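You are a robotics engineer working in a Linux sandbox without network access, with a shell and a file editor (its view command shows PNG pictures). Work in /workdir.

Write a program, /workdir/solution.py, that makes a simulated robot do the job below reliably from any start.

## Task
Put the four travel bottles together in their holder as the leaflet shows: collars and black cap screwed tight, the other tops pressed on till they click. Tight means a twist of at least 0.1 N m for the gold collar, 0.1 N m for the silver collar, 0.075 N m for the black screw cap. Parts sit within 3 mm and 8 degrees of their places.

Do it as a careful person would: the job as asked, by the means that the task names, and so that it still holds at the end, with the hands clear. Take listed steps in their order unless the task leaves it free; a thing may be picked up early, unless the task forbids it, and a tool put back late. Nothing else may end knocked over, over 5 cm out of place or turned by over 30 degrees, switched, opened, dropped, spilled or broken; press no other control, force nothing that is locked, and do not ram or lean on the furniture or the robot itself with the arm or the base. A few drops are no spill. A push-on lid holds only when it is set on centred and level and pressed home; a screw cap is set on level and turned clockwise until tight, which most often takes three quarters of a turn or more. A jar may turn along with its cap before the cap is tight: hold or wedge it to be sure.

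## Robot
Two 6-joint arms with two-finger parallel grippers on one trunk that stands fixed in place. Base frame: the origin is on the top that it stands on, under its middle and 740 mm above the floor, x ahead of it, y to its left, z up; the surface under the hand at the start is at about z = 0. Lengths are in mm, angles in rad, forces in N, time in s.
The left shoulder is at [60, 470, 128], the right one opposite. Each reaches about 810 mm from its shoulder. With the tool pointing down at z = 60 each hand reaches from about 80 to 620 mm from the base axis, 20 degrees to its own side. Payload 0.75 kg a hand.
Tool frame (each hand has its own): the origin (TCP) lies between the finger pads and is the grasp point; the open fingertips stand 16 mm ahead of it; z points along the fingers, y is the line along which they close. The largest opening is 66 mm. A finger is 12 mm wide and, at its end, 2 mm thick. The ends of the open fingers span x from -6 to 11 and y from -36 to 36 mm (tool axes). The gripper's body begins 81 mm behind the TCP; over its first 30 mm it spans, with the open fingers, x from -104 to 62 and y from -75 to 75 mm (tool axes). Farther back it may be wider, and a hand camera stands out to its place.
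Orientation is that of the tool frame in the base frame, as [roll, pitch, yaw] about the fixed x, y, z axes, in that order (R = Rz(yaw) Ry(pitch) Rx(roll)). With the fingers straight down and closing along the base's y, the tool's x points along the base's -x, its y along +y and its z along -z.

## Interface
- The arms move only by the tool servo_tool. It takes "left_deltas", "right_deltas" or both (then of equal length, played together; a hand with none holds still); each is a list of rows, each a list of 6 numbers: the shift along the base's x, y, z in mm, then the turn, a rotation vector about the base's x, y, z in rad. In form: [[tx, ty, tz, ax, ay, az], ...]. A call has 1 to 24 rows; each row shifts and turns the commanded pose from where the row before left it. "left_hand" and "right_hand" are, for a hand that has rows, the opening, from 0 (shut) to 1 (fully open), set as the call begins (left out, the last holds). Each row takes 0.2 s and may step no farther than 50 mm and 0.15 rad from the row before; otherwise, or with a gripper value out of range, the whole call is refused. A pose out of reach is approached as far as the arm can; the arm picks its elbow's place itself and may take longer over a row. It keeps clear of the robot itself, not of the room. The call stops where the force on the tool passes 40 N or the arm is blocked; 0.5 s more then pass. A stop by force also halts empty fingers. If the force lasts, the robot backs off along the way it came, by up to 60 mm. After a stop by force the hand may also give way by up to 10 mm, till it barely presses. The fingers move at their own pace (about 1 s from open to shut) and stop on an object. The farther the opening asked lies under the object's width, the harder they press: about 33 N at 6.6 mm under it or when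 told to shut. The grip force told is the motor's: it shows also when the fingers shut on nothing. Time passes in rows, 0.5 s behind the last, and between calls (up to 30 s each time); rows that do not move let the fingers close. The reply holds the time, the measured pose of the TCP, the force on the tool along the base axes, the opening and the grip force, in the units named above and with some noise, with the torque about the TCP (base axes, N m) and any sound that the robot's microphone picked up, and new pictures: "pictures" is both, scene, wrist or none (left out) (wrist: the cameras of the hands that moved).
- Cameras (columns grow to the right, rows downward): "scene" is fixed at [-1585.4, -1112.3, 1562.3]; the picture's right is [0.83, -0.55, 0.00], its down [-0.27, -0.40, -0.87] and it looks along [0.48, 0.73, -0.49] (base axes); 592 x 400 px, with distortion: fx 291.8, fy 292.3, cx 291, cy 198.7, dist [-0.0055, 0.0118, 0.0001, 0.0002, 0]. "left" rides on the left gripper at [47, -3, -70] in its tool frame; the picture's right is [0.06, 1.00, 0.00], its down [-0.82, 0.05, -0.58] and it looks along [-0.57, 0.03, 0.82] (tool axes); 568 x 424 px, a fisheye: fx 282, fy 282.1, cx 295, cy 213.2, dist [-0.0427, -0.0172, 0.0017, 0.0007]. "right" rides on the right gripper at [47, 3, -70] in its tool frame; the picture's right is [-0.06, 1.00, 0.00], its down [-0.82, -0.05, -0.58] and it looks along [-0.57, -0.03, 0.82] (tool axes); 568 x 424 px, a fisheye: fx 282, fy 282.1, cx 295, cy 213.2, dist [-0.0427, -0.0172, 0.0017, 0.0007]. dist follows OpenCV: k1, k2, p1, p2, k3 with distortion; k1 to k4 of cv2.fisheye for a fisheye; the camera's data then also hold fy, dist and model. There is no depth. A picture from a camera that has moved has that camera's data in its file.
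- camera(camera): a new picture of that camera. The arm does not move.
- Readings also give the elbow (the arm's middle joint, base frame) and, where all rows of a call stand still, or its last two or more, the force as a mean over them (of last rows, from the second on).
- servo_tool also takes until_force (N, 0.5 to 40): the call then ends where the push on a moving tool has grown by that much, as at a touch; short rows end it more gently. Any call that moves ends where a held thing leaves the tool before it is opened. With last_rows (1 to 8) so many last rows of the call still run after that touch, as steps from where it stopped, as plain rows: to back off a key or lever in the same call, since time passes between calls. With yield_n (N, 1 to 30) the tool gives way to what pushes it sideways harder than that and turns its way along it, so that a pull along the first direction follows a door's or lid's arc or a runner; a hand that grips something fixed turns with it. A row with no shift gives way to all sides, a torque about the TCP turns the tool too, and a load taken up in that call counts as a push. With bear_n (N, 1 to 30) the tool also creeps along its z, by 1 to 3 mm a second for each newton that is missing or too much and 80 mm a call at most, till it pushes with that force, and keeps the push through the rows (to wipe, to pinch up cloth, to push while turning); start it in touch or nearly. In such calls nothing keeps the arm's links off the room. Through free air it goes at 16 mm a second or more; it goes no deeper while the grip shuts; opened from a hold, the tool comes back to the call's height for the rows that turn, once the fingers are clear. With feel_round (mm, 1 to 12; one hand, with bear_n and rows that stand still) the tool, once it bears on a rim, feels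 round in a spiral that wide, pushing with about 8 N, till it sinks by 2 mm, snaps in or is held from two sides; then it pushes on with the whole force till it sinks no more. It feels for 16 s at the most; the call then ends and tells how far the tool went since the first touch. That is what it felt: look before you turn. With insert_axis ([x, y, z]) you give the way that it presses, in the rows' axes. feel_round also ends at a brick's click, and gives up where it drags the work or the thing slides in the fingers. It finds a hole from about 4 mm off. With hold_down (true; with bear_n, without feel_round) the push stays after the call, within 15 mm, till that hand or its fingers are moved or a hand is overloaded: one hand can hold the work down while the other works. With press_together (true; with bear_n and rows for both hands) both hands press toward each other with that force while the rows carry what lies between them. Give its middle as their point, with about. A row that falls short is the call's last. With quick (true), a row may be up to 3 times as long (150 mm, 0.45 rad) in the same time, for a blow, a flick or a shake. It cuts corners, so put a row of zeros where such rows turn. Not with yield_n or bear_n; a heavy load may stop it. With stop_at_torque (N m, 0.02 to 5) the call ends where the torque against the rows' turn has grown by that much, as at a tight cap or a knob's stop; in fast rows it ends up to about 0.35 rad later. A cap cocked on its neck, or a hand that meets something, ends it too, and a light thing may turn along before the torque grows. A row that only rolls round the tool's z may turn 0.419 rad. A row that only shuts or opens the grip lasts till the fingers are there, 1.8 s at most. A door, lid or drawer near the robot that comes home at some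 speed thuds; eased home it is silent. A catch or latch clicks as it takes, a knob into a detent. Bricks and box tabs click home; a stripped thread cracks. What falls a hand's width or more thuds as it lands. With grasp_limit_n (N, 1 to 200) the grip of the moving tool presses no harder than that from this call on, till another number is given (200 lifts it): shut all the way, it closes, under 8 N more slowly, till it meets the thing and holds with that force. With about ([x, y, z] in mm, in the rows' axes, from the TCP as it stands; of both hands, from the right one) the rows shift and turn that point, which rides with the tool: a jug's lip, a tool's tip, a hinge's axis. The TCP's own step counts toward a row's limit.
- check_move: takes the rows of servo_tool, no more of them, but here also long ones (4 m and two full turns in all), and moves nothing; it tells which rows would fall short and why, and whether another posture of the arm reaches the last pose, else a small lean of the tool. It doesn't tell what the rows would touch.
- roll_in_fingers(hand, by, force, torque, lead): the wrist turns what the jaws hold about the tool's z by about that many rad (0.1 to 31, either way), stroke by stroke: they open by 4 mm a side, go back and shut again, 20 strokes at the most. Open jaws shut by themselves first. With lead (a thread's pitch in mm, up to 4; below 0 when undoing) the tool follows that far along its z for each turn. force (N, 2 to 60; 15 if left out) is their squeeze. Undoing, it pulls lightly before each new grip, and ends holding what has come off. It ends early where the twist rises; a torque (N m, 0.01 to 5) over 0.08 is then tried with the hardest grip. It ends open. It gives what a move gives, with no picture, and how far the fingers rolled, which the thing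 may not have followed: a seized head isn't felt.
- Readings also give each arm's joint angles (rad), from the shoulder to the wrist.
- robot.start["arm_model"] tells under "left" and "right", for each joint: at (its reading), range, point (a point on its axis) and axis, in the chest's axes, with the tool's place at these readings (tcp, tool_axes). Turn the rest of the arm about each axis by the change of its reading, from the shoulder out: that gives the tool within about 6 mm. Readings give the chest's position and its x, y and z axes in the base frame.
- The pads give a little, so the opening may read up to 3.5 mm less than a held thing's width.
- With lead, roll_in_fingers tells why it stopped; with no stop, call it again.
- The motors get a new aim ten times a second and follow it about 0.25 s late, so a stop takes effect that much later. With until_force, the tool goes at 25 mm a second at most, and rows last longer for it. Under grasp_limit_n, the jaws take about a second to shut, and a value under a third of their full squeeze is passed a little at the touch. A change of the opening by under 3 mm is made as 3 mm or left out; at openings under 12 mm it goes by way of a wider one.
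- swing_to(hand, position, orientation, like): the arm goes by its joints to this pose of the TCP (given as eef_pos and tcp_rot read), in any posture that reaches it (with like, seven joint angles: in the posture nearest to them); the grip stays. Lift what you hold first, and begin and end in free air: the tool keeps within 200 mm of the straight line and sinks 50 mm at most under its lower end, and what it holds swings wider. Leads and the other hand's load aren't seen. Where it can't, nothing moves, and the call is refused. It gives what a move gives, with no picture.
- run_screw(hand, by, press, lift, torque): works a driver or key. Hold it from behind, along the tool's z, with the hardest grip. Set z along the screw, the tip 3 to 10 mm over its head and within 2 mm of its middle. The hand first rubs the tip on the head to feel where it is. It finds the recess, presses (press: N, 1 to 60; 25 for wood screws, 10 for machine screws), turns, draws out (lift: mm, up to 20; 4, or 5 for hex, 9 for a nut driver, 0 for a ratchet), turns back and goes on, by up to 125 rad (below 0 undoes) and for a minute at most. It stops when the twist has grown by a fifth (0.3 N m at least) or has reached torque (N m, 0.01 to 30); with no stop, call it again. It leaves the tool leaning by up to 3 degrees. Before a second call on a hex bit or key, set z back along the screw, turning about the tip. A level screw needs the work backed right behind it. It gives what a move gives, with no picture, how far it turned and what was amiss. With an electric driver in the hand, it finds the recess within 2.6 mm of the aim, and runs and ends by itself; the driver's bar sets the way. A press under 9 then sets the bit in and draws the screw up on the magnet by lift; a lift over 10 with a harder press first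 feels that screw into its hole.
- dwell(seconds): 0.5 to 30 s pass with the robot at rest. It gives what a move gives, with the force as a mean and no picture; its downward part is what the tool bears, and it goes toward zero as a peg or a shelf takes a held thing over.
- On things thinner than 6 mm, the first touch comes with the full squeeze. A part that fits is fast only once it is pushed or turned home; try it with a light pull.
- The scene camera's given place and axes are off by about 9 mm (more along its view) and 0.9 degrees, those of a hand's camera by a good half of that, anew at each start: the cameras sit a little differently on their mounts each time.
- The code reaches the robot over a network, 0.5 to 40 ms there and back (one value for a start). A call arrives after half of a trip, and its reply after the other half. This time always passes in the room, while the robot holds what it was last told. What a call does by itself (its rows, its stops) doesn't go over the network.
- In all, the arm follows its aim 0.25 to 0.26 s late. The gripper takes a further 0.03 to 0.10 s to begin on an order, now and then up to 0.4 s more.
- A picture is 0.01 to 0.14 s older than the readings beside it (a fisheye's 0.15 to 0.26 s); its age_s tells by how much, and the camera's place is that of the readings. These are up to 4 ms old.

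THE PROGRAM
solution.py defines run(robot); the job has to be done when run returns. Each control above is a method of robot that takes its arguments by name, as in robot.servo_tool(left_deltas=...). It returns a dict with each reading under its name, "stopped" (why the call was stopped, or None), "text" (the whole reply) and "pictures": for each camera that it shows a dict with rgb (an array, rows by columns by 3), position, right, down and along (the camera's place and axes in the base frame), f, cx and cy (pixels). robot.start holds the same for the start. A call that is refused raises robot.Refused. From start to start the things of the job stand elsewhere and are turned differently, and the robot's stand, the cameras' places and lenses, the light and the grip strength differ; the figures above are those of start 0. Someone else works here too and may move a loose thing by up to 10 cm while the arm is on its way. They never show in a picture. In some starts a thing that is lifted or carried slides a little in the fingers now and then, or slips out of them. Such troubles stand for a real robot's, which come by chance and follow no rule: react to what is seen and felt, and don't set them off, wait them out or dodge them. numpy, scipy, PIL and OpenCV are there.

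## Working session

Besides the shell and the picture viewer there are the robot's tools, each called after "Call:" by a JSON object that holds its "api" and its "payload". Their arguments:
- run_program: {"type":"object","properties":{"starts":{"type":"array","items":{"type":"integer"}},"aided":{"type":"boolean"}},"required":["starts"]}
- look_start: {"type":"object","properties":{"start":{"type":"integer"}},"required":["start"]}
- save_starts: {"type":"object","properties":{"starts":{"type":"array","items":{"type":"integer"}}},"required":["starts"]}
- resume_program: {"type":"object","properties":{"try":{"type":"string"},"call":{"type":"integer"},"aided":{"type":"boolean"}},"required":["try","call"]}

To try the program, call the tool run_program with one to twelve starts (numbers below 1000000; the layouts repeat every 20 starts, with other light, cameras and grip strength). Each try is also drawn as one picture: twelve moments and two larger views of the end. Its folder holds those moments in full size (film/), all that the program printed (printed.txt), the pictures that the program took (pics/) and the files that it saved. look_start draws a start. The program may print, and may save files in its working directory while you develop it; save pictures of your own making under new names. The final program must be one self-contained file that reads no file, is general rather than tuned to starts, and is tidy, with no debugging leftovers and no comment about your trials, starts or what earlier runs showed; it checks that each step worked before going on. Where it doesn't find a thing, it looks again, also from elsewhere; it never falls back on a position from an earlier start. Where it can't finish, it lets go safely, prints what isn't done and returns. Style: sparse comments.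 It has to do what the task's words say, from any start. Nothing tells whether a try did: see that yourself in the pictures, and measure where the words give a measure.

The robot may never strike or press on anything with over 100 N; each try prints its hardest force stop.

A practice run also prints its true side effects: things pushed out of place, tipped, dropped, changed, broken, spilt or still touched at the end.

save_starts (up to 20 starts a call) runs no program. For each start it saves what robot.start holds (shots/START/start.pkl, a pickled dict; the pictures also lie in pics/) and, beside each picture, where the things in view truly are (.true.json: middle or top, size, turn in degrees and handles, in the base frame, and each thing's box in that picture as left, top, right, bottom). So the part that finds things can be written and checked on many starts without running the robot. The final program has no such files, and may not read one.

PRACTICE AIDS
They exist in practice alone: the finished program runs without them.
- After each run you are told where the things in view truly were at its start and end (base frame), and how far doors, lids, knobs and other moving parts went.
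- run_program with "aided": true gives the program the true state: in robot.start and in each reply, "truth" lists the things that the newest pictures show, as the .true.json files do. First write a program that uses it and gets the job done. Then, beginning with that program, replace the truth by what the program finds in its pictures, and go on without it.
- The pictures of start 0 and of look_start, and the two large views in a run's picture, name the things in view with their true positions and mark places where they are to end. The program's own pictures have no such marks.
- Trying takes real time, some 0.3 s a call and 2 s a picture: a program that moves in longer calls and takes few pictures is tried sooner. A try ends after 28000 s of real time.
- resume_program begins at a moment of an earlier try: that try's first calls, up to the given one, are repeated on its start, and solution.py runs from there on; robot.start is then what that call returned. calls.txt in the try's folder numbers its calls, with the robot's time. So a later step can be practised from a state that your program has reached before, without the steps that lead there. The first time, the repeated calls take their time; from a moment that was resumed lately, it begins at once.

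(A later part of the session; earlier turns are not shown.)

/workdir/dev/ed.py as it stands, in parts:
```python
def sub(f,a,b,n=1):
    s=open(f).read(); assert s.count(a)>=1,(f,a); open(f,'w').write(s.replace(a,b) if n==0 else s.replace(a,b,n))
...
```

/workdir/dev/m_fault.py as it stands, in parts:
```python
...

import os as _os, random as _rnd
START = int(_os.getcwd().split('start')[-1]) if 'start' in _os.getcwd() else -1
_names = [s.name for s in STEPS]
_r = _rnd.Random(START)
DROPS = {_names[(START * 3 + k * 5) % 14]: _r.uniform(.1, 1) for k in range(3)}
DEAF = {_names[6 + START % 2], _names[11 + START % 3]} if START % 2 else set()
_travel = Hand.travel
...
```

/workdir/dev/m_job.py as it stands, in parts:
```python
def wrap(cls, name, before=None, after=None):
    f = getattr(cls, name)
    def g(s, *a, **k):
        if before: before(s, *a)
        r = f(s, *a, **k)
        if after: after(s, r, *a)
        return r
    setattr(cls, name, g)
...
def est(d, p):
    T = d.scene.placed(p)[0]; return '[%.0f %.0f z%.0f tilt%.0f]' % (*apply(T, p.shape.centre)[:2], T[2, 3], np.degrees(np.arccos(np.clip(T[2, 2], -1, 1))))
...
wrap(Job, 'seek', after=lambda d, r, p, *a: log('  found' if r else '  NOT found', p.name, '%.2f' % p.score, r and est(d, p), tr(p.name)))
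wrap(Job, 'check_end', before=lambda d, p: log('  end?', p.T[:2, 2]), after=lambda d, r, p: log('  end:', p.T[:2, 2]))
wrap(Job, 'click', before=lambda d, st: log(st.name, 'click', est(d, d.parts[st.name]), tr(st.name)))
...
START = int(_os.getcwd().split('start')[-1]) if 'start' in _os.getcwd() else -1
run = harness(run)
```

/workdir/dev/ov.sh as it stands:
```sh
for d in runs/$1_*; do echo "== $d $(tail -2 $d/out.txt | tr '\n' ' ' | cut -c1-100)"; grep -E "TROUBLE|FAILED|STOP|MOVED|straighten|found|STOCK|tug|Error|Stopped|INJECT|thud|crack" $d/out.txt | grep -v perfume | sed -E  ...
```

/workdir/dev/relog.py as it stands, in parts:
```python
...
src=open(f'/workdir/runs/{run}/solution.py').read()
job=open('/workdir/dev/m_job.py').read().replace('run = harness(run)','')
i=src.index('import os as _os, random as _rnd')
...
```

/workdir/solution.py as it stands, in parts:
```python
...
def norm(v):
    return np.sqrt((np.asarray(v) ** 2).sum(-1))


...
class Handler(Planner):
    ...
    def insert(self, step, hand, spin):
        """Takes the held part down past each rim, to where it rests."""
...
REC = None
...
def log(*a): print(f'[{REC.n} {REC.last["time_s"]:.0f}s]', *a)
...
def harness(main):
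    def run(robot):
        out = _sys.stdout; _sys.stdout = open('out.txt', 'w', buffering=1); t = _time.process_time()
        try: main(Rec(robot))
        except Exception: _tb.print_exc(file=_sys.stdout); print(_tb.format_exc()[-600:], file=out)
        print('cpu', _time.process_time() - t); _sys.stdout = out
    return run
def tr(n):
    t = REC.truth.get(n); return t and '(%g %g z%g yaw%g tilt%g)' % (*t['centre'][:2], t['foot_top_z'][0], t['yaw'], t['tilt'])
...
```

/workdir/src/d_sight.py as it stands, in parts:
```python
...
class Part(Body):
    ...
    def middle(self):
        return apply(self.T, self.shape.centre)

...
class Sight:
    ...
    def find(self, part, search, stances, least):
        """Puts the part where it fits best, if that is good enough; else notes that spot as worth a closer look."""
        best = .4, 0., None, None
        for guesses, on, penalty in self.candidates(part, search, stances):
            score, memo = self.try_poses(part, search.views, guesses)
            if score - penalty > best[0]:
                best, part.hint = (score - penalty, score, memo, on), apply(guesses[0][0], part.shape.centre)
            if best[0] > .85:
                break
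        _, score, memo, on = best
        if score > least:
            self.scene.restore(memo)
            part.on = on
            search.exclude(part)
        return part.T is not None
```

View /tmp/o.png

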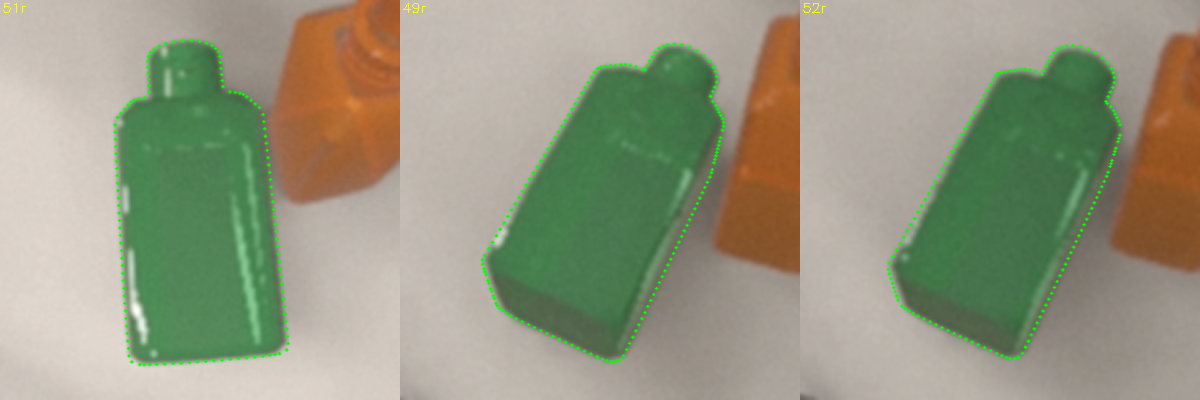

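```bash
cd /workdir && cat > /tmp/e.py <<'EOF'
import sys; sys.path.insert(0,'dev')
from ed import *
sub('src/d_sight.py', "        if score > least:\n", "        if score > least - .08 * part.square:\n")
s=open('dev/m_job.py').read()
s=s.replace("wrap(Job, 'check_end'", """def a_again(d, r):
    log('restock', ['%s %s' % (n, tr(n)) for n, p in d.parts.items() if p.T is None or n in REC.truth and norm(p.middle - REC.truth[n]['centre']) > 16], est(d, d.parts[d.due.name]) if d.parts[d.due.name].T is not None else None, '%.2f' % d.parts[d.due.name].score, tr(d.due.name))
wrap(Job, 'take_stock_again', after=a_again)
wrap(Sight, 'is_there', after=lambda s, r, p, *a: r or log('  STALE', p.name, p.middle.round(), tr(p.name)))
wrap(Job, 'check_end'""")
open('dev/m_job.py','w').write(s)
f=open('dev/m_fault.py').read()
tail=f[f.index("import os as _os, random as _rnd"):]
tail=tail.replace("DROPS = {_names[(START * 3 + k * 5) % 14]: _r.uniform(.1, 1) for k in range(3)}","DROPS = {n: _r.choice((0, _r.uniform(.1, 1), _r.uniform(.3, 1))) for n in _names[:4] + [_names[4 + (START * 3 + k * 3) % 10] for k in range(2)]}")
tail=tail.replace("if START % 2 else set()","if START % 4 == 1 else set()")
open('dev/m_fault.py','w').write(s.replace("run = harness(run)\n","")+tail)
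EOF
python /tmp/e.py; sed -i 's/found|STOCK/found|restock|STALE|STOCK/' dev/ov.sh; python build.py dev/m_fault.py && python -c "import solution" && tail -32 solution.py | head -20
```

```text
_names = [s.name for s in STEPS]
_r = _rnd.Random(START)
DROPS = {n: _r.choice((0, _r.uniform(.1, 1), _r.uniform(.3, 1))) for n in _names[:4] + [_names[4 + (START * 3 + k * 3) % 10] for k in range(2)]}
DEAF = {_names[6 + START % 2], _names[11 + START % 3]} if START % 4 == 1 else set()
_travel = Hand.travel
def travel(s, goal, opening=None, look=False):
    p = s.held
    if p and p.name in DROPS:
        f = DROPS.pop(p.name); path = s.route(goal, s.opening)
        s.arm.run(path[:max(1, int(f * len(path)))], .75)
        log('INJECT drop', p.name, '%.2f' % f, s.tool[:3, 3].round())
        s.grip(min(STROKE, s.opening + 12), 4); s.grip(0, 6)
        raise Blocked('stopped on the way')
    return _travel(s, goal, opening, look)
Hand.travel = travel
CUR = [None]
_call = Link.call
def call(s, *a, **k):
    r = _call(s, *a, **k)
    if CUR[0] in DEAF and 'snap' in s.heard: s.heard = ''; log('INJECT deaf', CUR[0])
```

Call:
{"api": "run_program", "payload": {"starts": [140,141,142,143,144,145,146,148,149,154,155,157], "aided": true}}

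```text
start 140: the program ran to its end; ended at 1867 s after 834 calls; force stops 0; side effects: none; picture: runs/032_start140/film.png
truly, at the start (base frame, mm): spray bottle middle [425.0, -16.0, 37.0], turned 166.0 degrees; dropper bottle middle [235.0, 13.0, 34.0], turned 124.0 degrees; roller bottle middle [357.0, -87.0, 37.0], turned -92.0 degrees; dabber bottle middle [369.0, 64.0, 27.0], turned -19.0 degrees; spray pump middle [350.0, -303.0, 51.0], turned -90.0 degrees; pipette middle [350.0, -348.0, 49.0], turned -90.0 degrees; gold collar middle [553.0, -352.0, 7.0], turned 139.0 degrees; blue cap middle [403.0, -427.0, 17.0], turned 68.0 degrees; silver collar middle [383.0, 147.0, 7.0], turned -143.0 degrees; red bulb middle [427.0, -186.0, 9.0], turned -10.0 degrees; roller ball middle [455.0, -284.0, 7.0], turned -92.0 degrees; black screw cap middle [347.0, -191.0, 11.0], turned -135.0 degrees; glass stopper middle [350.0, -438.0, 64.0], turned -90.0 degrees; bottle leaflet middle [599.0, -80.0, 133.0], turned -90.0 degrees; perfume box middle [670.0, -490.0, 63.0], turned -89.0 degrees
truly, at the end (base frame, mm): spray bottle middle [290.0, 10.0, 45.0], turned 180.0 degrees; dropper bottle middle [290.0, -55.0, 42.0], turned -91.0 degrees; roller bottle middle [290.0, -113.0, 45.0], turned -91.0 degrees; dabber bottle middle [289.0, -170.0, 35.0], turned 90.0 degrees; spray pump middle [291.0, 10.0, 63.0], turned 8.0 degrees; pipette middle [290.0, -55.0, 55.0], turned -59.0 degrees; gold collar middle [290.0, 10.0, 80.0], turned -135.0 degrees; blue cap middle [290.0, 10.0, 98.0], turned -44.0 degrees; silver collar middle [290.0, -55.0, 74.0], turned 3.0 degrees; red bulb middle [290.0, -55.0, 98.0], turned 138.0 degrees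; black screw cap middle [290.0, -113.0, 87.0], turned 14.0 degrees; glass stopper middle [289.0, -170.0, 56.0], turned 104.0 degrees

start 141: the program ran to its end; ended at 2732 s after 1097 calls; force stops 2, the hardest at 40 N; side effects: none; picture: runs/032_start141/film.png
truly, at the start (base frame, mm): spray bottle middle [237.0, 236.0, 37.0], turned 9.0 degrees; dropper bottle middle [324.0, 422.0, 34.0], turned 172.0 degrees; roller bottle middle [450.0, 288.0, 37.0], turned -4.0 degrees; dabber bottle middle [144.0, -2.0, 27.0], turned 150.0 degrees; spray pump middle [350.0, -153.0, 51.0], turned -90.0 degrees; pipette middle [350.0, -198.0, 49.0], turned -90.0 degrees; gold collar middle [129.0, 94.0, 7.0], turned -98.0 degrees; blue cap middle [359.0, 56.0, 17.0], turned -77.0 degrees; silver collar middle [436.0, -53.0, 7.0], turned -11.0 degrees; red bulb middle [295.0, 356.0, 9.0], turned 115.0 degrees; roller ball middle [259.0, -166.0, 7.0], turned 84.0 degrees; black screw cap middle [125.0, -336.0, 11.0], turned -167.0 degrees; glass stopper middle [350.0, -288.0, 64.0], turned -90.0 degrees; bottle leaflet middle [603.0, -15.0, 133.0], turned -89.0 degrees; perfume box middle [670.0, -340.0, 63.0], turned -89.0 degrees
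truly, at the end (base frame, mm): spray bottle middle [173.0, 4.0, 37.0], turned 59.0 degrees; dropper bottle middle [291.0, 94.0, 42.0], turned 180.0 degrees; roller bottle middle [290.0, 37.0, 45.0], turned 90.0 degrees; dabber bottle middle [290.0, -20.0, 35.0], turned 0.0 degrees; spray pump middle [173.0, 4.0, 55.0], turned -61.0 degrees; gold collar middle [173.0, 4.0, 72.0], turned -12.0 degrees; spray head middle [173.0, 4.0, 98.0], turned 86.0 degrees; blue cap middle [359.0, 56.0, 17.0], turned -77.0 degrees; silver collar middle [291.0, 94.0, 74.0], turned 173.0 degrees; red bulb middle [291.0, 94.0, 98.0], turned -132.0 degrees; black screw cap middle [154.0, -395.0, 11.0], turned 98.0 degrees; glass stopper middle [290.0, -20.0, 56.0], turned 44.0 degrees

start 142: the program ran to its end; ended at 1624 s after 803 calls; force stops 0; side effects: none; picture: runs/032_start142/film.png
truly, at the start (base frame, mm): spray bottle middle [124.0, 193.0, 37.0], turned 160.0 degrees; dropper bottle middle [123.0, -6.0, 34.0], turned 22.0 degrees; roller bottle middle [375.0, 295.0, 37.0], turned 6.0 degrees; dabber bottle middle [279.0, 296.0, 27.0], turned 120.0 degrees; spray pump middle [300.0, -203.0, 51.0], turned -90.0 degrees; pipette middle [300.0, -248.0, 49.0], turned -90.0 degrees; gold collar middle [227.0, -419.0, 7.0], turned 127.0 degrees; spray head middle [265.0, -333.0, 7.0], turned -33.0 degrees; blue cap middle [176.0, -305.0, 17.0], turned -57.0 degrees; silver collar middle [373.0, 25.0, 7.0], turned 80.0 degrees; red bulb middle [368.0, 104.0, 9.0], turned -15.0 degrees; roller ball middle [173.0, -77.0, 7.0], turned -85.0 degrees; black screw cap middle [403.0, -162.0, 11.0], turned -134.0 degrees; glass stopper middle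 [300.0, -338.0, 64.0], turned -90.0 degrees; bottle leaflet middle [540.0, 95.0, 133.0], turned -93.0 degrees; perfume box middle [620.0, -390.0, 63.0], turned -89.0 degrees
truly, at the end (base frame, mm): spray bottle middle [240.0, 110.0, 45.0], turned 90.0 degrees; dropper bottle middle [240.0, 45.0, 42.0], turned -1.0 degrees; dabber bottle middle [240.0, -70.0, 35.0], turned -1.0 degrees; blue cap middle [240.0, 110.0, 98.0], turned -149.0 degrees; silver collar middle [240.0, 45.0, 74.0], turned -109.0 degrees; perfume box middle [620.0, -468.0, 63.0], turned -92.0 degrees; perfume box middle [620.0, -546.0, 55.0], turned -88.0 degrees; perfume box middle [620.0, -390.0, 63.0], turned -89.0 degrees

start 143: the program ran to its end; ended at 1332 s after 638 calls; force stops 0; side effects: none; picture: runs/032_start143/film.png
truly, at the start (base frame, mm): spray bottle middle [343.0, 204.0, 37.0], turned 26.0 degrees; dropper bottle middle [235.0, -44.0, 34.0], turned -22.0 degrees; roller bottle middle [508.0, 406.0, 37.0], turned 130.0 degrees; dabber bottle middle [97.0, 148.0, 27.0], turned 44.0 degrees; spray pump middle [350.0, -153.0, 51.0], turned -90.0 degrees; pipette middle [350.0, -198.0, 49.0], turned -90.0 degrees; gold collar middle [448.0, -223.0, 7.0], turned 179.0 degrees; spray head middle [439.0, -22.0, 7.0], turned 18.0 degrees; blue cap middle [240.0, -188.0, 17.0], turned 11.0 degrees; silver collar middle [378.0, 37.0, 7.0], turned 57.0 degrees; red bulb middle [442.0, 397.0, 9.0], turned -149.0 degrees; roller ball middle [414.0, -235.0, 7.0], turned 40.0 degrees; black screw cap middle [382.0, 104.0, 11.0], turned 154.0 degrees; glass stopper middle [350.0, -288.0, 64.0], turned -90.0 degrees; bottle leaflet middle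 [587.0, 50.0, 133.0], turned -95.0 degrees
truly, at the end (base frame, mm): spray bottle middle [290.0, 160.0, 45.0], turned 0.0 degrees; dropper bottle middle [290.0, 95.0, 42.0], turned -90.0 degrees; roller bottle middle [358.0, 188.0, 16.0], turned 59.0 degrees; dabber bottle middle [290.0, -20.0, 35.0], turned 0.0 degrees; blue cap middle [290.0, 160.0, 98.0], turned 109.0 degrees; black screw cap middle [170.0, 3.0, 11.0], turned -90.0 degrees; glass stopper middle [290.0, -20.0, 56.0], turned -60.0 degrees

start 144: the program ran to its end; ended at 1786 s after 764 calls; force stops 0; side effects: none; picture: runs/032_start144/film.png
truly, at the start (base frame, mm): spray bottle middle [427.0, 373.0, 37.0], turned 100.0 degrees; dropper bottle middle [392.0, 34.0, 34.0], turned 173.0 degrees; roller bottle middle [237.0, 369.0, 37.0], turned -156.0 degrees; dabber bottle middle [244.0, 248.0, 27.0], turned 168.0 degrees; spray pump middle [350.0, -153.0, 51.0], turned -90.0 degrees; pipette middle [350.0, -198.0, 49.0], turned -90.0 degrees; gold collar middle [169.0, 28.0, 7.0], turned 47.0 degrees; blue cap middle [450.0, -90.0, 17.0], turned -35.0 degrees; silver collar middle [340.0, -42.0, 7.0], turned 28.0 degrees; red bulb middle [409.0, 452.0, 9.0], turned -78.0 degrees; roller ball middle [217.0, -39.0, 7.0], turned 52.0 degrees; black screw cap middle [276.0, -333.0, 11.0], turned -73.0 degrees; glass stopper middle [350.0, -288.0, 64.0], turned -90.0 degrees; bottle leaflet middle [599.0, 70.0, 133.0], turned -90.0 degrees
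truly, at the end (base frame, mm): spray bottle middle [290.0, 160.0, 45.0], turned 90.0 degrees; dropper bottle middle [291.0, 94.0, 42.0], turned -90.0 degrees; roller bottle middle [290.0, 37.0, 45.0], turned 0.0 degrees; dabber bottle middle [290.0, -20.0, 35.0], turned -180.0 degrees; pipette middle [291.0, 93.0, 55.0], turned -143.0 degrees; gold collar middle [290.0, 160.0, 80.0], turned -121.0 degrees; blue cap middle [290.0, 160.0, 98.0], turned 44.0 degrees; silver collar middle [634.0, -338.0, 12.0], turned -31.0 degrees; red bulb middle [409.0, 452.0, 9.0], turned -78.0 degrees; black screw cap middle [290.0, 37.0, 87.0], turned 152.0 degrees; glass stopper middle [290.0, -20.0, 56.0], turned -46.0 degrees

start 145: the program ran to its end; ended at 1235 s after 587 calls; force stops 0; side effects: none; picture: runs/032_start145/film.png
truly, at the start (base frame, mm): spray bottle middle [395.0, 60.0, 37.0], turned -126.0 degrees; dropper bottle middle [187.0, 201.0, 34.0], turned 22.0 degrees; roller bottle middle [149.0, 330.0, 37.0], turned 144.0 degrees; dabber bottle middle [193.0, 26.0, 27.0], turned -110.0 degrees; spray pump middle [350.0, -253.0, 51.0], turned -90.0 degrees; pipette middle [350.0, -298.0, 49.0], turned -90.0 degrees; gold collar middle [170.0, -27.0, 7.0], turned 89.0 degrees; spray head middle [177.0, -143.0, 7.0], turned -149.0 degrees; blue cap middle [369.0, -156.0, 17.0], turned 167.0 degrees; silver collar middle [306.0, 243.0, 7.0], turned -10.0 degrees; red bulb middle [247.0, 181.0, 9.0], turned -49.0 degrees; roller ball middle [247.0, -352.0, 7.0], turned -45.0 degrees; black screw cap middle [496.0, -345.0, 11.0], turned -32.0 degrees; glass stopper middle [350.0, -388.0, 64.0], turned -90.0 degrees; bottle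 leaflet middle [573.0, -69.0, 133.0], turned -87.0 degrees
truly, at the end (base frame, mm): spray bottle middle [291.0, 59.0, 45.0], turned 90.0 degrees; dropper bottle middle [158.0, 276.0, 15.0], turned -43.0 degrees; roller bottle middle [290.0, -63.0, 45.0], turned -2.0 degrees; dabber bottle middle [290.0, -120.0, 35.0], turned 91.0 degrees; pipette middle [350.0, -298.0, 49.0], turned -90.0 degrees; blue cap middle [291.0, 59.0, 98.0], turned -45.0 degrees; silver collar middle [306.0, 243.0, 7.0], turned -10.0 degrees; red bulb middle [247.0, 181.0, 9.0], turned -49.0 degrees; black screw cap middle [290.0, -63.0, 87.0], turned 130.0 degrees; glass stopper middle [290.0, -120.0, 56.0], turned -44.0 degrees

start 146: the program ran to its end; ended at 2592 s after 1000 calls; force stops 0; side effects: none; picture: runs/032_start146/film.png
truly, at the start (base frame, mm): spray bottle middle [265.0, 157.0, 37.0], turned -113.0 degrees; dropper bottle middle [86.0, 183.0, 34.0], turned 123.0 degrees; roller bottle middle [304.0, -22.0, 37.0], turned 84.0 degrees; dabber bottle middle [301.0, 44.0, 27.0], turned -1.0 degrees; spray pump middle [300.0, -303.0, 51.0], turned -90.0 degrees; pipette middle [300.0, -348.0, 49.0], turned -90.0 degrees; gold collar middle [344.0, -226.0, 7.0], turned -143.0 degrees; spray head middle [292.0, -94.0, 7.0], turned -52.0 degrees; blue cap middle [167.0, -215.0, 17.0], turned 140.0 degrees; silver collar middle [311.0, 229.0, 7.0], turned 138.0 degrees; red bulb middle [355.0, -67.0, 9.0], turned -129.0 degrees; roller ball middle [174.0, -274.0, 7.0], turned 47.0 degrees; black screw cap middle [157.0, -10.0, 11.0], turned -95.0 degrees; glass stopper middle [300.0, -438.0, 64.0], turned -90.0 degrees; bottle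 leaflet middle [518.0, 14.0, 133.0], turned -86.0 degrees
truly, at the end (base frame, mm): spray bottle middle [241.0, 10.0, 45.0], turned 0.0 degrees; dropper bottle middle [240.0, -55.0, 42.0], turned 90.0 degrees; roller bottle middle [240.0, -114.0, 45.0], turned -91.0 degrees; dabber bottle middle [240.0, -171.0, 35.0], turned -1.0 degrees; spray pump middle [241.0, 10.0, 63.0], turned -69.0 degrees; gold collar middle [241.0, 10.0, 80.0], turned 57.0 degrees; spray head middle [239.0, 14.0, 109.0], turned -110.0 degrees; blue cap middle [167.0, -215.0, 17.0], turned 140.0 degrees; silver collar middle [240.0, -55.0, 74.0], turned -91.0 degrees; red bulb middle [240.0, -55.0, 98.0], turned 160.0 degrees; black screw cap middle [240.0, -114.0, 87.0], turned 142.0 degrees; glass stopper middle [240.0, -171.0, 56.0], turned -37.0 degrees; perfume box middle [620.0, -490.0, 63.0], turned -89.0 degrees; perfume box middle [620.0, -568.0, 63.0], turned -92.0 degrees

start 148: the program ran to its end; ended at 1360 s after 611 calls; force stops 0; side effects: none; picture: runs/032_start148/film.png
truly, at the start (base frame, mm): spray bottle middle [199.0, 188.0, 37.0], turned -68.0 degrees; dropper bottle middle [181.0, 358.0, 34.0], turned -105.0 degrees; roller bottle middle [237.0, 64.0, 37.0], turned -87.0 degrees; dabber bottle middle [376.0, 214.0, 27.0], turned 151.0 degrees; spray pump middle [350.0, -253.0, 51.0], turned -90.0 degrees; pipette middle [350.0, -298.0, 49.0], turned -90.0 degrees; gold collar middle [355.0, 44.0, 7.0], turned 55.0 degrees; spray head middle [220.0, -126.0, 7.0], turned -124.0 degrees; blue cap middle [259.0, -253.0, 17.0], turned 12.0 degrees; silver collar middle [421.0, 311.0, 7.0], turned 65.0 degrees; red bulb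 middle [317.0, 166.0, 9.0], turned 34.0 degrees; roller ball middle [222.0, -102.0, 7.0], turned 180.0 degrees; black screw cap middle [183.0, -405.0, 11.0], turned 60.0 degrees; glass stopper middle [350.0, -388.0, 64.0], turned -90.0 degrees; bottle leaflet middle [523.0, -36.0, 133.0], turned -91.0 degrees
truly, at the end (base frame, mm): spray bottle middle [290.0, 60.0, 45.0], turned 0.0 degrees; dropper bottle middle [290.0, -5.0, 42.0], turned 179.0 degrees; roller bottle middle [290.0, -64.0, 45.0], turned -90.0 degrees; dabber bottle middle [290.0, -120.0, 35.0], turned 90.0 degrees; spray pump middle [290.0, 59.0, 63.0], turned -61.0 degrees; pipette middle [290.0, -5.0, 55.0], turned -83.0 degrees; gold collar middle [340.0, 48.0, 7.0], turned 147.0 degrees; spray head middle [220.0, -126.0, 7.0], turned -124.0 degrees; blue cap middle [259.0, -253.0, 17.0], turned 12.0 degrees; silver collar middle [290.0, -5.0, 74.0], turned -148.0 degrees; red bulb middle [313.0, 173.0, 9.0], turned 119.0 degrees; roller ball middle [290.0, -64.0, 86.0], turned -31.0 degrees; black screw cap middle [183.0, -405.0, 11.0], turned 60.0 degrees; glass stopper middle [290.0, -120.0, 56.0], turned -61.0 degrees

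start 149: the program ran to its end; ended at 1855 s after 769 calls; force stops 0; side effects: none; picture: runs/032_start149/film.png
truly, at the start (base frame, mm): spray bottle middle [264.0, 329.0, 37.0], turned -110.0 degrees; dropper bottle middle [364.0, 298.0, 34.0], turned -175.0 degrees; roller bottle middle [413.0, 318.0, 37.0], turned 10.0 degrees; dabber bottle middle [342.0, 232.0, 27.0], turned -107.0 degrees; spray pump middle [350.0, -153.0, 51.0], turned -90.0 degrees; pipette middle [350.0, -198.0, 49.0], turned -90.0 degrees; gold collar middle [53.0, -141.0, 7.0], turned 51.0 degrees; spray head middle [107.0, -185.0, 7.0], turned 35.0 degrees; blue cap middle [369.0, 51.0, 17.0], turned -127.0 degrees; silver collar middle [419.0, 130.0, 7.0], turned -37.0 degrees; red bulb middle [212.0, 227.0, 9.0], turned 33.0 degrees; roller ball middle [441.0, 23.0, 7.0], turned -140.0 degrees; black screw cap middle [277.0, -231.0, 11.0], turned -104.0 degrees; glass stopper middle [350.0, -288.0, 64.0], turned -90.0 degrees; bottle leaflet middle [580.0, 50.0, 133.0], turned -94.0 degrees
truly, at the end (base frame, mm): spray bottle middle [290.0, 160.0, 45.0], turned 180.0 degrees; dropper bottle middle [290.0, 95.0, 42.0], turned 90.0 degrees; roller bottle middle [290.0, 36.0, 45.0], turned -91.0 degrees; dabber bottle middle [290.0, -20.0, 35.0], turned -180.0 degrees; spray pump middle [148.0, -247.0, 6.0], turned -119.0 degrees; gold collar middle [53.0, -141.0, 7.0], turned 51.0 degrees; spray head middle [107.0, -185.0, 7.0], turned 35.0 degrees; blue cap middle [369.0, 51.0, 17.0], turned -127.0 degrees; silver collar middle [290.0, 95.0, 74.0], turned -124.0 degrees; red bulb middle [290.0, 95.0, 98.0], turned 15.0 degrees; black screw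 cap middle [290.0, 36.0, 87.0], turned -170.0 degrees; glass stopper middle [290.0, -20.0, 56.0], turned -60.0 degrees

start 154: the program ran to its end; ended at 2122 s after 839 calls; force stops 0; side effects: wb roller on the floor; picture: runs/032_start154/film.png
truly, at the start (base frame, mm): spray bottle middle [267.0, 322.0, 37.0], turned -32.0 degrees; dropper bottle middle [208.0, 148.0, 34.0], turned 59.0 degrees; roller bottle middle [396.0, -71.0, 37.0], turned 175.0 degrees; dabber bottle middle [352.0, 63.0, 27.0], turned -130.0 degrees; spray pump middle [350.0, -253.0, 51.0], turned -90.0 degrees; pipette middle [350.0, -298.0, 49.0], turned -90.0 degrees; gold collar middle [255.0, -439.0, 7.0], turned 122.0 degrees; spray head middle [354.0, -69.0, 7.0], turned 146.0 degrees; blue cap middle [297.0, -291.0, 17.0], turned -118.0 degrees; silver collar middle [312.0, 201.0, 7.0], turned -179.0 degrees; red bulb middle [358.0, 305.0, 9.0], turned -157.0 degrees; roller ball middle [163.0, -169.0, 7.0], turned -148.0 degrees; black screw cap middle [201.0, -94.0, 11.0], turned 76.0 degrees; glass stopper middle [350.0, -388.0, 64.0], turned -90.0 degrees; bottle leaflet middle [599.0, -30.0, 133.0], turned -90.0 degrees
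truly, at the end (base frame, mm): spray bottle middle [290.0, 60.0, 45.0], turned 0.0 degrees; dropper bottle middle [290.0, -5.0, 42.0], turned -1.0 degrees; roller bottle middle [290.0, -64.0, 45.0], turned 0.0 degrees; dabber bottle middle [290.0, -120.0, 35.0], turned 90.0 degrees; blue cap middle [290.0, 60.0, 98.0], turned -107.0 degrees; black screw cap middle [198.0, -93.0, 11.0], turned 166.0 degrees; glass stopper middle [290.0, -120.0, 56.0], turned -29.0 degrees

start 155: the program ran to its end; ended at 1571 s after 753 calls; force stops 0; side effects: none; picture: runs/032_start155/film.png
truly, at the start (base frame, mm): spray bottle middle [208.0, 336.0, 37.0], turned 169.0 degrees; dropper bottle middle [143.0, 102.0, 34.0], turned 129.0 degrees; roller bottle middle [297.0, 348.0, 37.0], turned 114.0 degrees; dabber bottle middle [190.0, 25.0, 27.0], turned 79.0 degrees; spray pump middle [350.0, -253.0, 51.0], turned -90.0 degrees; pipette middle [350.0, -298.0, 49.0], turned -90.0 degrees; gold collar middle [120.0, -282.0, 7.0], turned 158.0 degrees; spray head middle [363.0, -149.0, 7.0], turned -117.0 degrees; blue cap middle [313.0, -504.0, 17.0], turned -49.0 degrees; silver collar middle [339.0, -56.0, 7.0], turned -131.0 degrees; red bulb middle [418.0, 125.0, 9.0], turned -34.0 degrees; roller ball middle [439.0, -92.0, 7.0], turned -123.0 degrees; black screw cap middle [524.0, -367.0, 11.0], turned 43.0 degrees; glass stopper middle [350.0, -388.0, 64.0], turned -90.0 degrees; bottle leaflet middle [589.0, -81.0, 133.0], turned -91.0 degrees
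truly, at the end (base frame, mm): spray bottle middle [290.0, 60.0, 45.0], turned -180.0 degrees; dropper bottle middle [290.0, -5.0, 42.0], turned 180.0 degrees; roller bottle middle [290.0, -63.0, 45.0], turned 89.0 degrees; dabber bottle middle [290.0, -121.0, 35.0], turned 90.0 degrees; blue cap middle [290.0, 60.0, 98.0], turned 178.0 degrees; silver collar middle [290.0, -5.0, 74.0], turned 26.0 degrees; red bulb middle [290.0, -5.0, 98.0], turned 45.0 degrees; black screw cap middle [290.0, -63.0, 87.0], turned 150.0 degrees; glass stopper middle [290.0, -121.0, 56.0], turned -45.0 degrees

start 157: the program ran to its end; ended at 2173 s after 996 calls; force stops 0; side effects: none; picture: runs/032_start157/film.png
truly, at the start (base frame, mm): spray bottle middle [379.0, 246.0, 37.0], turned -92.0 degrees; dropper bottle middle [195.0, 217.0, 34.0], turned 75.0 degrees; roller bottle middle [326.0, 194.0, 37.0], turned -64.0 degrees; dabber bottle middle [218.0, 301.0, 27.0], turned -123.0 degrees; spray pump middle [300.0, -152.0, 51.0], turned -90.0 degrees; pipette middle [300.0, -197.0, 49.0], turned -90.0 degrees; gold collar middle [332.0, -67.0, 7.0], turned 40.0 degrees; spray head middle [425.0, -97.0, 7.0], turned 172.0 degrees; blue cap middle [83.0, -66.0, 17.0], turned -142.0 degrees; silver collar middle [157.0, 347.0, 7.0], turned -176.0 degrees; red bulb middle [352.0, 13.0, 9.0], turned -141.0 degrees; roller ball middle [205.0, -81.0, 7.0], turned -2.0 degrees; black screw cap middle [192.0, 18.0, 11.0], turned 92.0 degrees; glass stopper middle [300.0, -287.0, 64.0], turned -90.0 degrees; perfume box middle [620.0, -418.0, 63.0], turned -92.0 degrees; perfume box middle [620.0, -496.0, 55.0], turned -88.0 degrees
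truly, at the end (base frame, mm): spray bottle middle [240.0, 160.0, 45.0], turned -91.0 degrees; dropper bottle middle [240.0, 95.0, 42.0], turned 0.0 degrees; roller bottle middle [240.0, 37.0, 45.0], turned -90.0 degrees; dabber bottle middle [240.0, -20.0, 35.0], turned 0.0 degrees; pipette middle [240.0, 95.0, 55.0], turned -21.0 degrees; blue cap middle [240.0, 160.0, 98.0], turned 1.0 degrees; silver collar middle [240.0, 95.0, 74.0], turned 68.0 degrees; red bulb middle [382.0, 7.0, 9.0], turned -3.0 degrees; black screw cap middle [240.0, 37.0, 87.0], turned -156.0 degrees; glass stopper middle [240.0, -20.0, 56.0], turned -61.0 degrees; perfume box middle [620.0, -496.0, 55.0], turned -88.0 degrees; perfume box middle [620.0, -418.0, 63.0], turned -92.0 degrees; perfume box middle [620.0, -340.0, 63.0], turned -89.0 degrees
```

```bash
cd /workdir; for s in 140 141 142 143 144 145; do echo "== $s"; grep -E "INJECT drop|restock|FAILED|TROUBLE|STALE|STOP|found|ALL DONE" runs/032_start$s/out.txt | grep -v "stopped on the way" | sed -E 's/ F\[.*//; s/ [0-9]+s\]/]/; s/ +/ /g' | cut -c1-150 | awk '{k=$2 $3 $4; c[k]++; if (c[k]<=3 || /INJECT|restock|FAILED/) print}'; done
```

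```text
== 140
[28] found gold collar 0.83 [555 -347 z-0 tilt0] (553 -352 z0 yaw139 tilt0)
[36] INJECT drop spray bottle 0.79 [300. 12. 158.]
[64] restock [] [283 12 z29 tilt45] 0.87 (283 8 z14 yaw-142 tilt46)
[89] INJECT drop dropper bottle 0.81 [292. -50. 184.]
[142] NOT found dropper bottle 0.32 False (266 -77 z26 yaw138 tilt90)
[142] restock ['dropper bottle (266 -77 z26 yaw138 tilt90)'] None 0.32 (266 -77 z26 yaw138 tilt90)
[168] NOT found dropper bottle 0.32 False (266 -77 z26 yaw138 tilt90)
[168] TROUBLE Trouble('not found')
[193] found dropper bottle 0.77 [267 -74 z39 tilt89] (266 -77 z26 yaw138 tilt90)
[215] INJECT drop roller bottle 0.00 [356. -84. 114.]
[241] restock [] [356 -85 z-0 tilt0] 0.88 (356 -90 z0 yaw-92 tilt0)
[262] INJECT drop dabber bottle 0.57 [334. -73. 181.]
[289] restock [] [483 -116 z16 tilt90] 0.90 (482 -122 z0 yaw0 tilt90)
[310] INJECT drop spray pump 0.00 [ 350. -298. 161.]
[337] restock [] [352 -299 z9 tilt1] 0.89 (351 -303 z8 yaw-50 tilt0)
[396] INJECT drop glass stopper 0.31 [ 360. -375. 162.]
[424] restock [] [282 -302 z9 tilt90] 0.75 (282 -306 z-4 yaw-17 tilt90)
[833] ALL DONE
== 141
[32] INJECT drop spray bottle 0.57 [267. 194. 162.]
[60] restock [] [232 280 z18 tilt90] 0.93 (229 282 z0 yaw114 tilt90)
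[82] INJECT drop dropper bottle 0.00 [329. 420. 113.]
[108] restock [] [330 421 z-0 tilt0] 0.95 (325 423 z0 yaw172 tilt0)
[127] INJECT drop roller bottle 0.00 [454. 283. 116.]
[154] restock [] [411 323 z12 tilt90] 0.82 (409 326 z0 yaw64 tilt90)
[174] INJECT drop dabber bottle 0.72 [239. -23. 111.]
[201] restock [] [168 -20 z16 tilt90] 0.89 (169 -19 z0 yaw-169 tilt90)
 STOP 241 servo_tool stopped in row 5 (left hand): the held thing left the tool; the commanded pose is now the measured one
[241] TROUBLE Trouble('not in the fingers')
[267] restock [] [348 -155 z9 tilt1] 0.91 (350 -152 z8 yaw-84 tilt0)
[350] INJECT drop glass stopper 0.66 [ 339. -119. 154.]
[376] restock [] [382 -33 z9 tilt90] 0.84 (383 -29 z-2 yaw-165 tilt90)
[518] TROUBLE Lost('not where it was')
[525] found silver collar 0.85 [451 33 z0 tilt0] (452 36 z0 yaw-5 tilt0)
[621] INJECT drop black screw cap 0.00 [ 124. -334. 53.]
[648] restock [] [150 -397 z11 tilt90] 0.84 (154 -395 z-5 yaw98 tilt90)
[650] TROUBLE Lost('no way to grip it')
[653] found black screw cap 0.77 [151 -396 z11 tilt90] (154 -395 z-5 yaw98 tilt90)
[655] TROUBLE Lost('no way to grip it')
[658] found black screw cap 0.76 [151 -396 z11 tilt90] (154 -395 z-5 yaw98 tilt90)
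[660] TROUBLE Lost('no way to grip it')
[663] found black screw cap 0.74 [151 -396 z11 tilt90] (154 -395 z-5 yaw98 tilt90)
[686] FAILED black screw cap
 STOP 724 servo_tool stopped in row 6 (left hand): the held thing left the tool; the commanded pose is now the measured one
[750] found spray head 0.74 [211 -8 z7 tilt90] (207 -4 z9 yaw-174 tilt85)
[750] restock ['spray bottle (220 57 z0 yaw82 tilt90)', 'gold collar (213 23 z-3 yaw168 tilt90)', 'spray pump (216 40 z6 yaw168 tilt90)'] [211 -8 z7 t
[834] TROUBLE Trouble('out of reach')
[887] TROUBLE Trouble('out of reach')
[909] TROUBLE Trouble('out of reach')
 STOP 911 servo_tool stopped in row 7 (right hand): the force on the tool passed its limit at 40 N (the readings are from after the stop); the command
 STOP 912 servo_tool stopped in row 11 (right hand): the force on the tool passed its limit at 40 N (the readings are from after the stop); the comman
[913] TROUBLE Trouble('not in the fingers')
[964] NOT found spray head 0.53 False (173 4 z91 yaw86 tilt2)
[964] restock ['spray bottle (173 4 z0 yaw59 tilt0)', 'gold collar (173 4 z65 yaw-12 tilt0)', 'spray head (173 4 z91 yaw86 tilt2)', 'spray pump (173 4
[989] NOT found spray head 0.54 False (173 4 z91 yaw86 tilt2)
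[989] TROUBLE Trouble('not found')
[1017] NOT found spray head 0.51 False (173 4 z91 yaw86 tilt2)
[1017] TROUBLE Trouble('not found')
[1044] TROUBLE Trouble('not found')
[1072] FAILED spray head
 raise Trouble('not found')
<run_path>.Trouble: not found
== 142
[32] INJECT drop spray bottle 0.62 [183. 136. 167.]
[60] restock [] [183 138 z-0 tilt0] 0.93 (187 140 z0 yaw172 tilt0)
 STOP 79 servo_tool stopped in row 10 (left hand): the held thing left the tool; the commanded pose is now the measured one
[79] INJECT drop dropper bottle 0.25 [217. 80. 210.]
[105] restock [] [140 33 z15 tilt90] 0.79 (145 35 z0 yaw-162 tilt90)
[143] INJECT drop roller bottle 0.00 [374. 292. 118.]
[170] found roller bottle 0.81 [332 249 z11 tilt90] (337 252 z0 yaw-58 tilt90)
[170] restock [] [332 249 z11 tilt90] 0.81 (337 252 z0 yaw-58 tilt90)
[191] INJECT drop dabber bottle 0.00 [274. 293. 101.]
[217] restock [] [275 294 z-0 tilt0] 0.94 (279 297 z0 yaw120 tilt0)
[522] INJECT drop black screw cap 0.00 [ 394. -169. 58.]
[550] restock [] [393 -173 z11 tilt90] 0.93 (398 -169 z0 yaw-43 tilt90)
[750] INJECT drop blue cap 0.95 [241. 93. 182.]
[776] restock [] [385 259 z17 tilt90] 0.86 (389 262 z-4 yaw-6 tilt90)
[802] ALL DONE
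== 143
[33] INJECT drop spray bottle 0.00 [337. 205. 114.]
[61] restock [] [337 207 z-0 tilt0] 0.92 (342 206 z0 yaw26 tilt0)
[80] INJECT drop dropper bottle 0.00 [230. -44. 108.]
[106] restock [] [230 -44 z0 tilt0] 0.94 (234 -44 z0 yaw-22 tilt0)
[127] INJECT drop roller bottle 0.65 [412. 153. 162.]
[155] restock [] [352 188 z15 tilt90] 0.93 (358 188 z-1 yaw59 tilt90)
[171] TROUBLE Lost('no way to grip it')
[173] found roller bottle 0.81 [351 189 z15 tilt90] (358 188 z-1 yaw59 tilt90)
[173] TROUBLE Lost('no way to grip it')
[175] found roller bottle 0.83 [351 189 z15 tilt90] (358 188 z-1 yaw59 tilt90)
[175] TROUBLE Lost('no way to grip it')
[177] found roller bottle 0.83 [350 189 z15 tilt90] (358 188 z-1 yaw59 tilt90)
[186] FAILED roller bottle
[193] INJECT drop dabber bottle 0.21 [119. 150. 216.]
[221] restock [] [192 83 z16 tilt90] 0.91 (200 82 z0 yaw-64 tilt90)
[551] TROUBLE Lost('not where it was')
[553] found blue cap 0.90 [177 -141 z17 tilt90] (183 -142 z-4 yaw-8 tilt90)
[563] INJECT drop blue cap 0.37 [217. -80. 186.]
[591] restock [] [314 -99 z17 tilt90] 0.91 (320 -101 z0 yaw157 tilt90)
[637] ALL DONE
== 144
[33] INJECT drop spray bottle 0.62 [360. 234. 162.]
[61] restock [] [359 235 z0 tilt0] 0.93 (359 231 z0 yaw93 tilt0)
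[81] INJECT drop dropper bottle 0.58 [340. 64. 117.]
[107] restock [] [358 126 z15 tilt90] 0.87 (359 123 z0 yaw-111 tilt90)
[142] INJECT drop roller bottle 0.47 [296. 255. 196.]
[170] restock [] [277 233 z15 tilt91] 0.77 (278 230 z0 yaw-36 tilt90)
[176] INJECT drop dabber bottle 0.00 [241. 251. 89.]
[204] restock [] [277 233 z15 tilt91] 0.77 (278 230 z0 yaw-36 tilt90)
[306] INJECT drop roller ball 0.95 [165. -68. 37.]
[334] restock [] [186 -78 z7 tilt90] 0.83 (186 -80 z0 yaw172 tilt90)
[485] INJECT drop silver collar 0.33 [334. -17. 159.]
[512] STALE spray head [ 529. -214. 7.] (556 -221 z0 yaw-159 tilt0)
[512] restock [] [627 -329 z12 tilt90] 0.73 (634 -338 z-3 yaw-31 tilt90)
[512] TROUBLE Lost('no way to grip it')
[540] found silver collar 0.64 [638 -335 z12 tilt90] (634 -338 z-3 yaw-31 tilt90)
[540] TROUBLE Lost('no way to grip it')
[570] found silver collar 0.72 [321 124 z12 tilt90] (634 -338 z-3 yaw-31 tilt90)
[570] TROUBLE Lost('no way to grip it')
[573] found silver collar 0.72 [457 -56 z12 tilt90] (634 -338 z-3 yaw-31 tilt90)
[592] TROUBLE Lost('not where it was')
[607] FAILED silver collar
[763] ALL DONE
== 145
[33] INJECT drop spray bottle 0.86 [299. 58. 159.]
[61] restock [] [141 80 z18 tilt90] 0.93 (137 79 z0 yaw105 tilt90)
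[82] INJECT drop dropper bottle 0.10 [193. 202. 138.]
[108] restock [] [173 292 z19 tilt90] 0.93 (169 291 z-1 yaw-127 tilt90)
[115] INJECT drop roller bottle 0.76 [131. 123. 171.]
[143] restock [] [173 291 z19 tilt90] 0.94 (170 292 z-1 yaw-127 tilt90)
[143] TROUBLE Lost('no way to grip it')
[145] found dropper bottle 0.88 [173 292 z19 tilt90] (170 292 z-1 yaw-127 tilt90)
[145] TROUBLE Lost('no way to grip it')
[147] found dropper bottle 0.89 [173 293 z19 tilt90] (170 292 z-1 yaw-127 tilt90)
[147] TROUBLE Lost('no way to grip it')
[149] found dropper bottle 0.90 [173 292 z19 tilt90] (170 292 z-1 yaw-127 tilt90)
[154] TROUBLE Lost('not where it was')
[160] FAILED dropper bottle
[190] TROUBLE Trouble('not as it was')
[198] INJECT drop dabber bottle 0.63 [267. -64. 162.]
[226] restock [] [211 -12 z16 tilt90] 0.91 (207 -13 z0 yaw-144 tilt90)
 STOP 295 servo_tool stopped in row 3 (right hand): the held thing left the tool; the commanded pose is now the measured one
[586] ALL DONE
```

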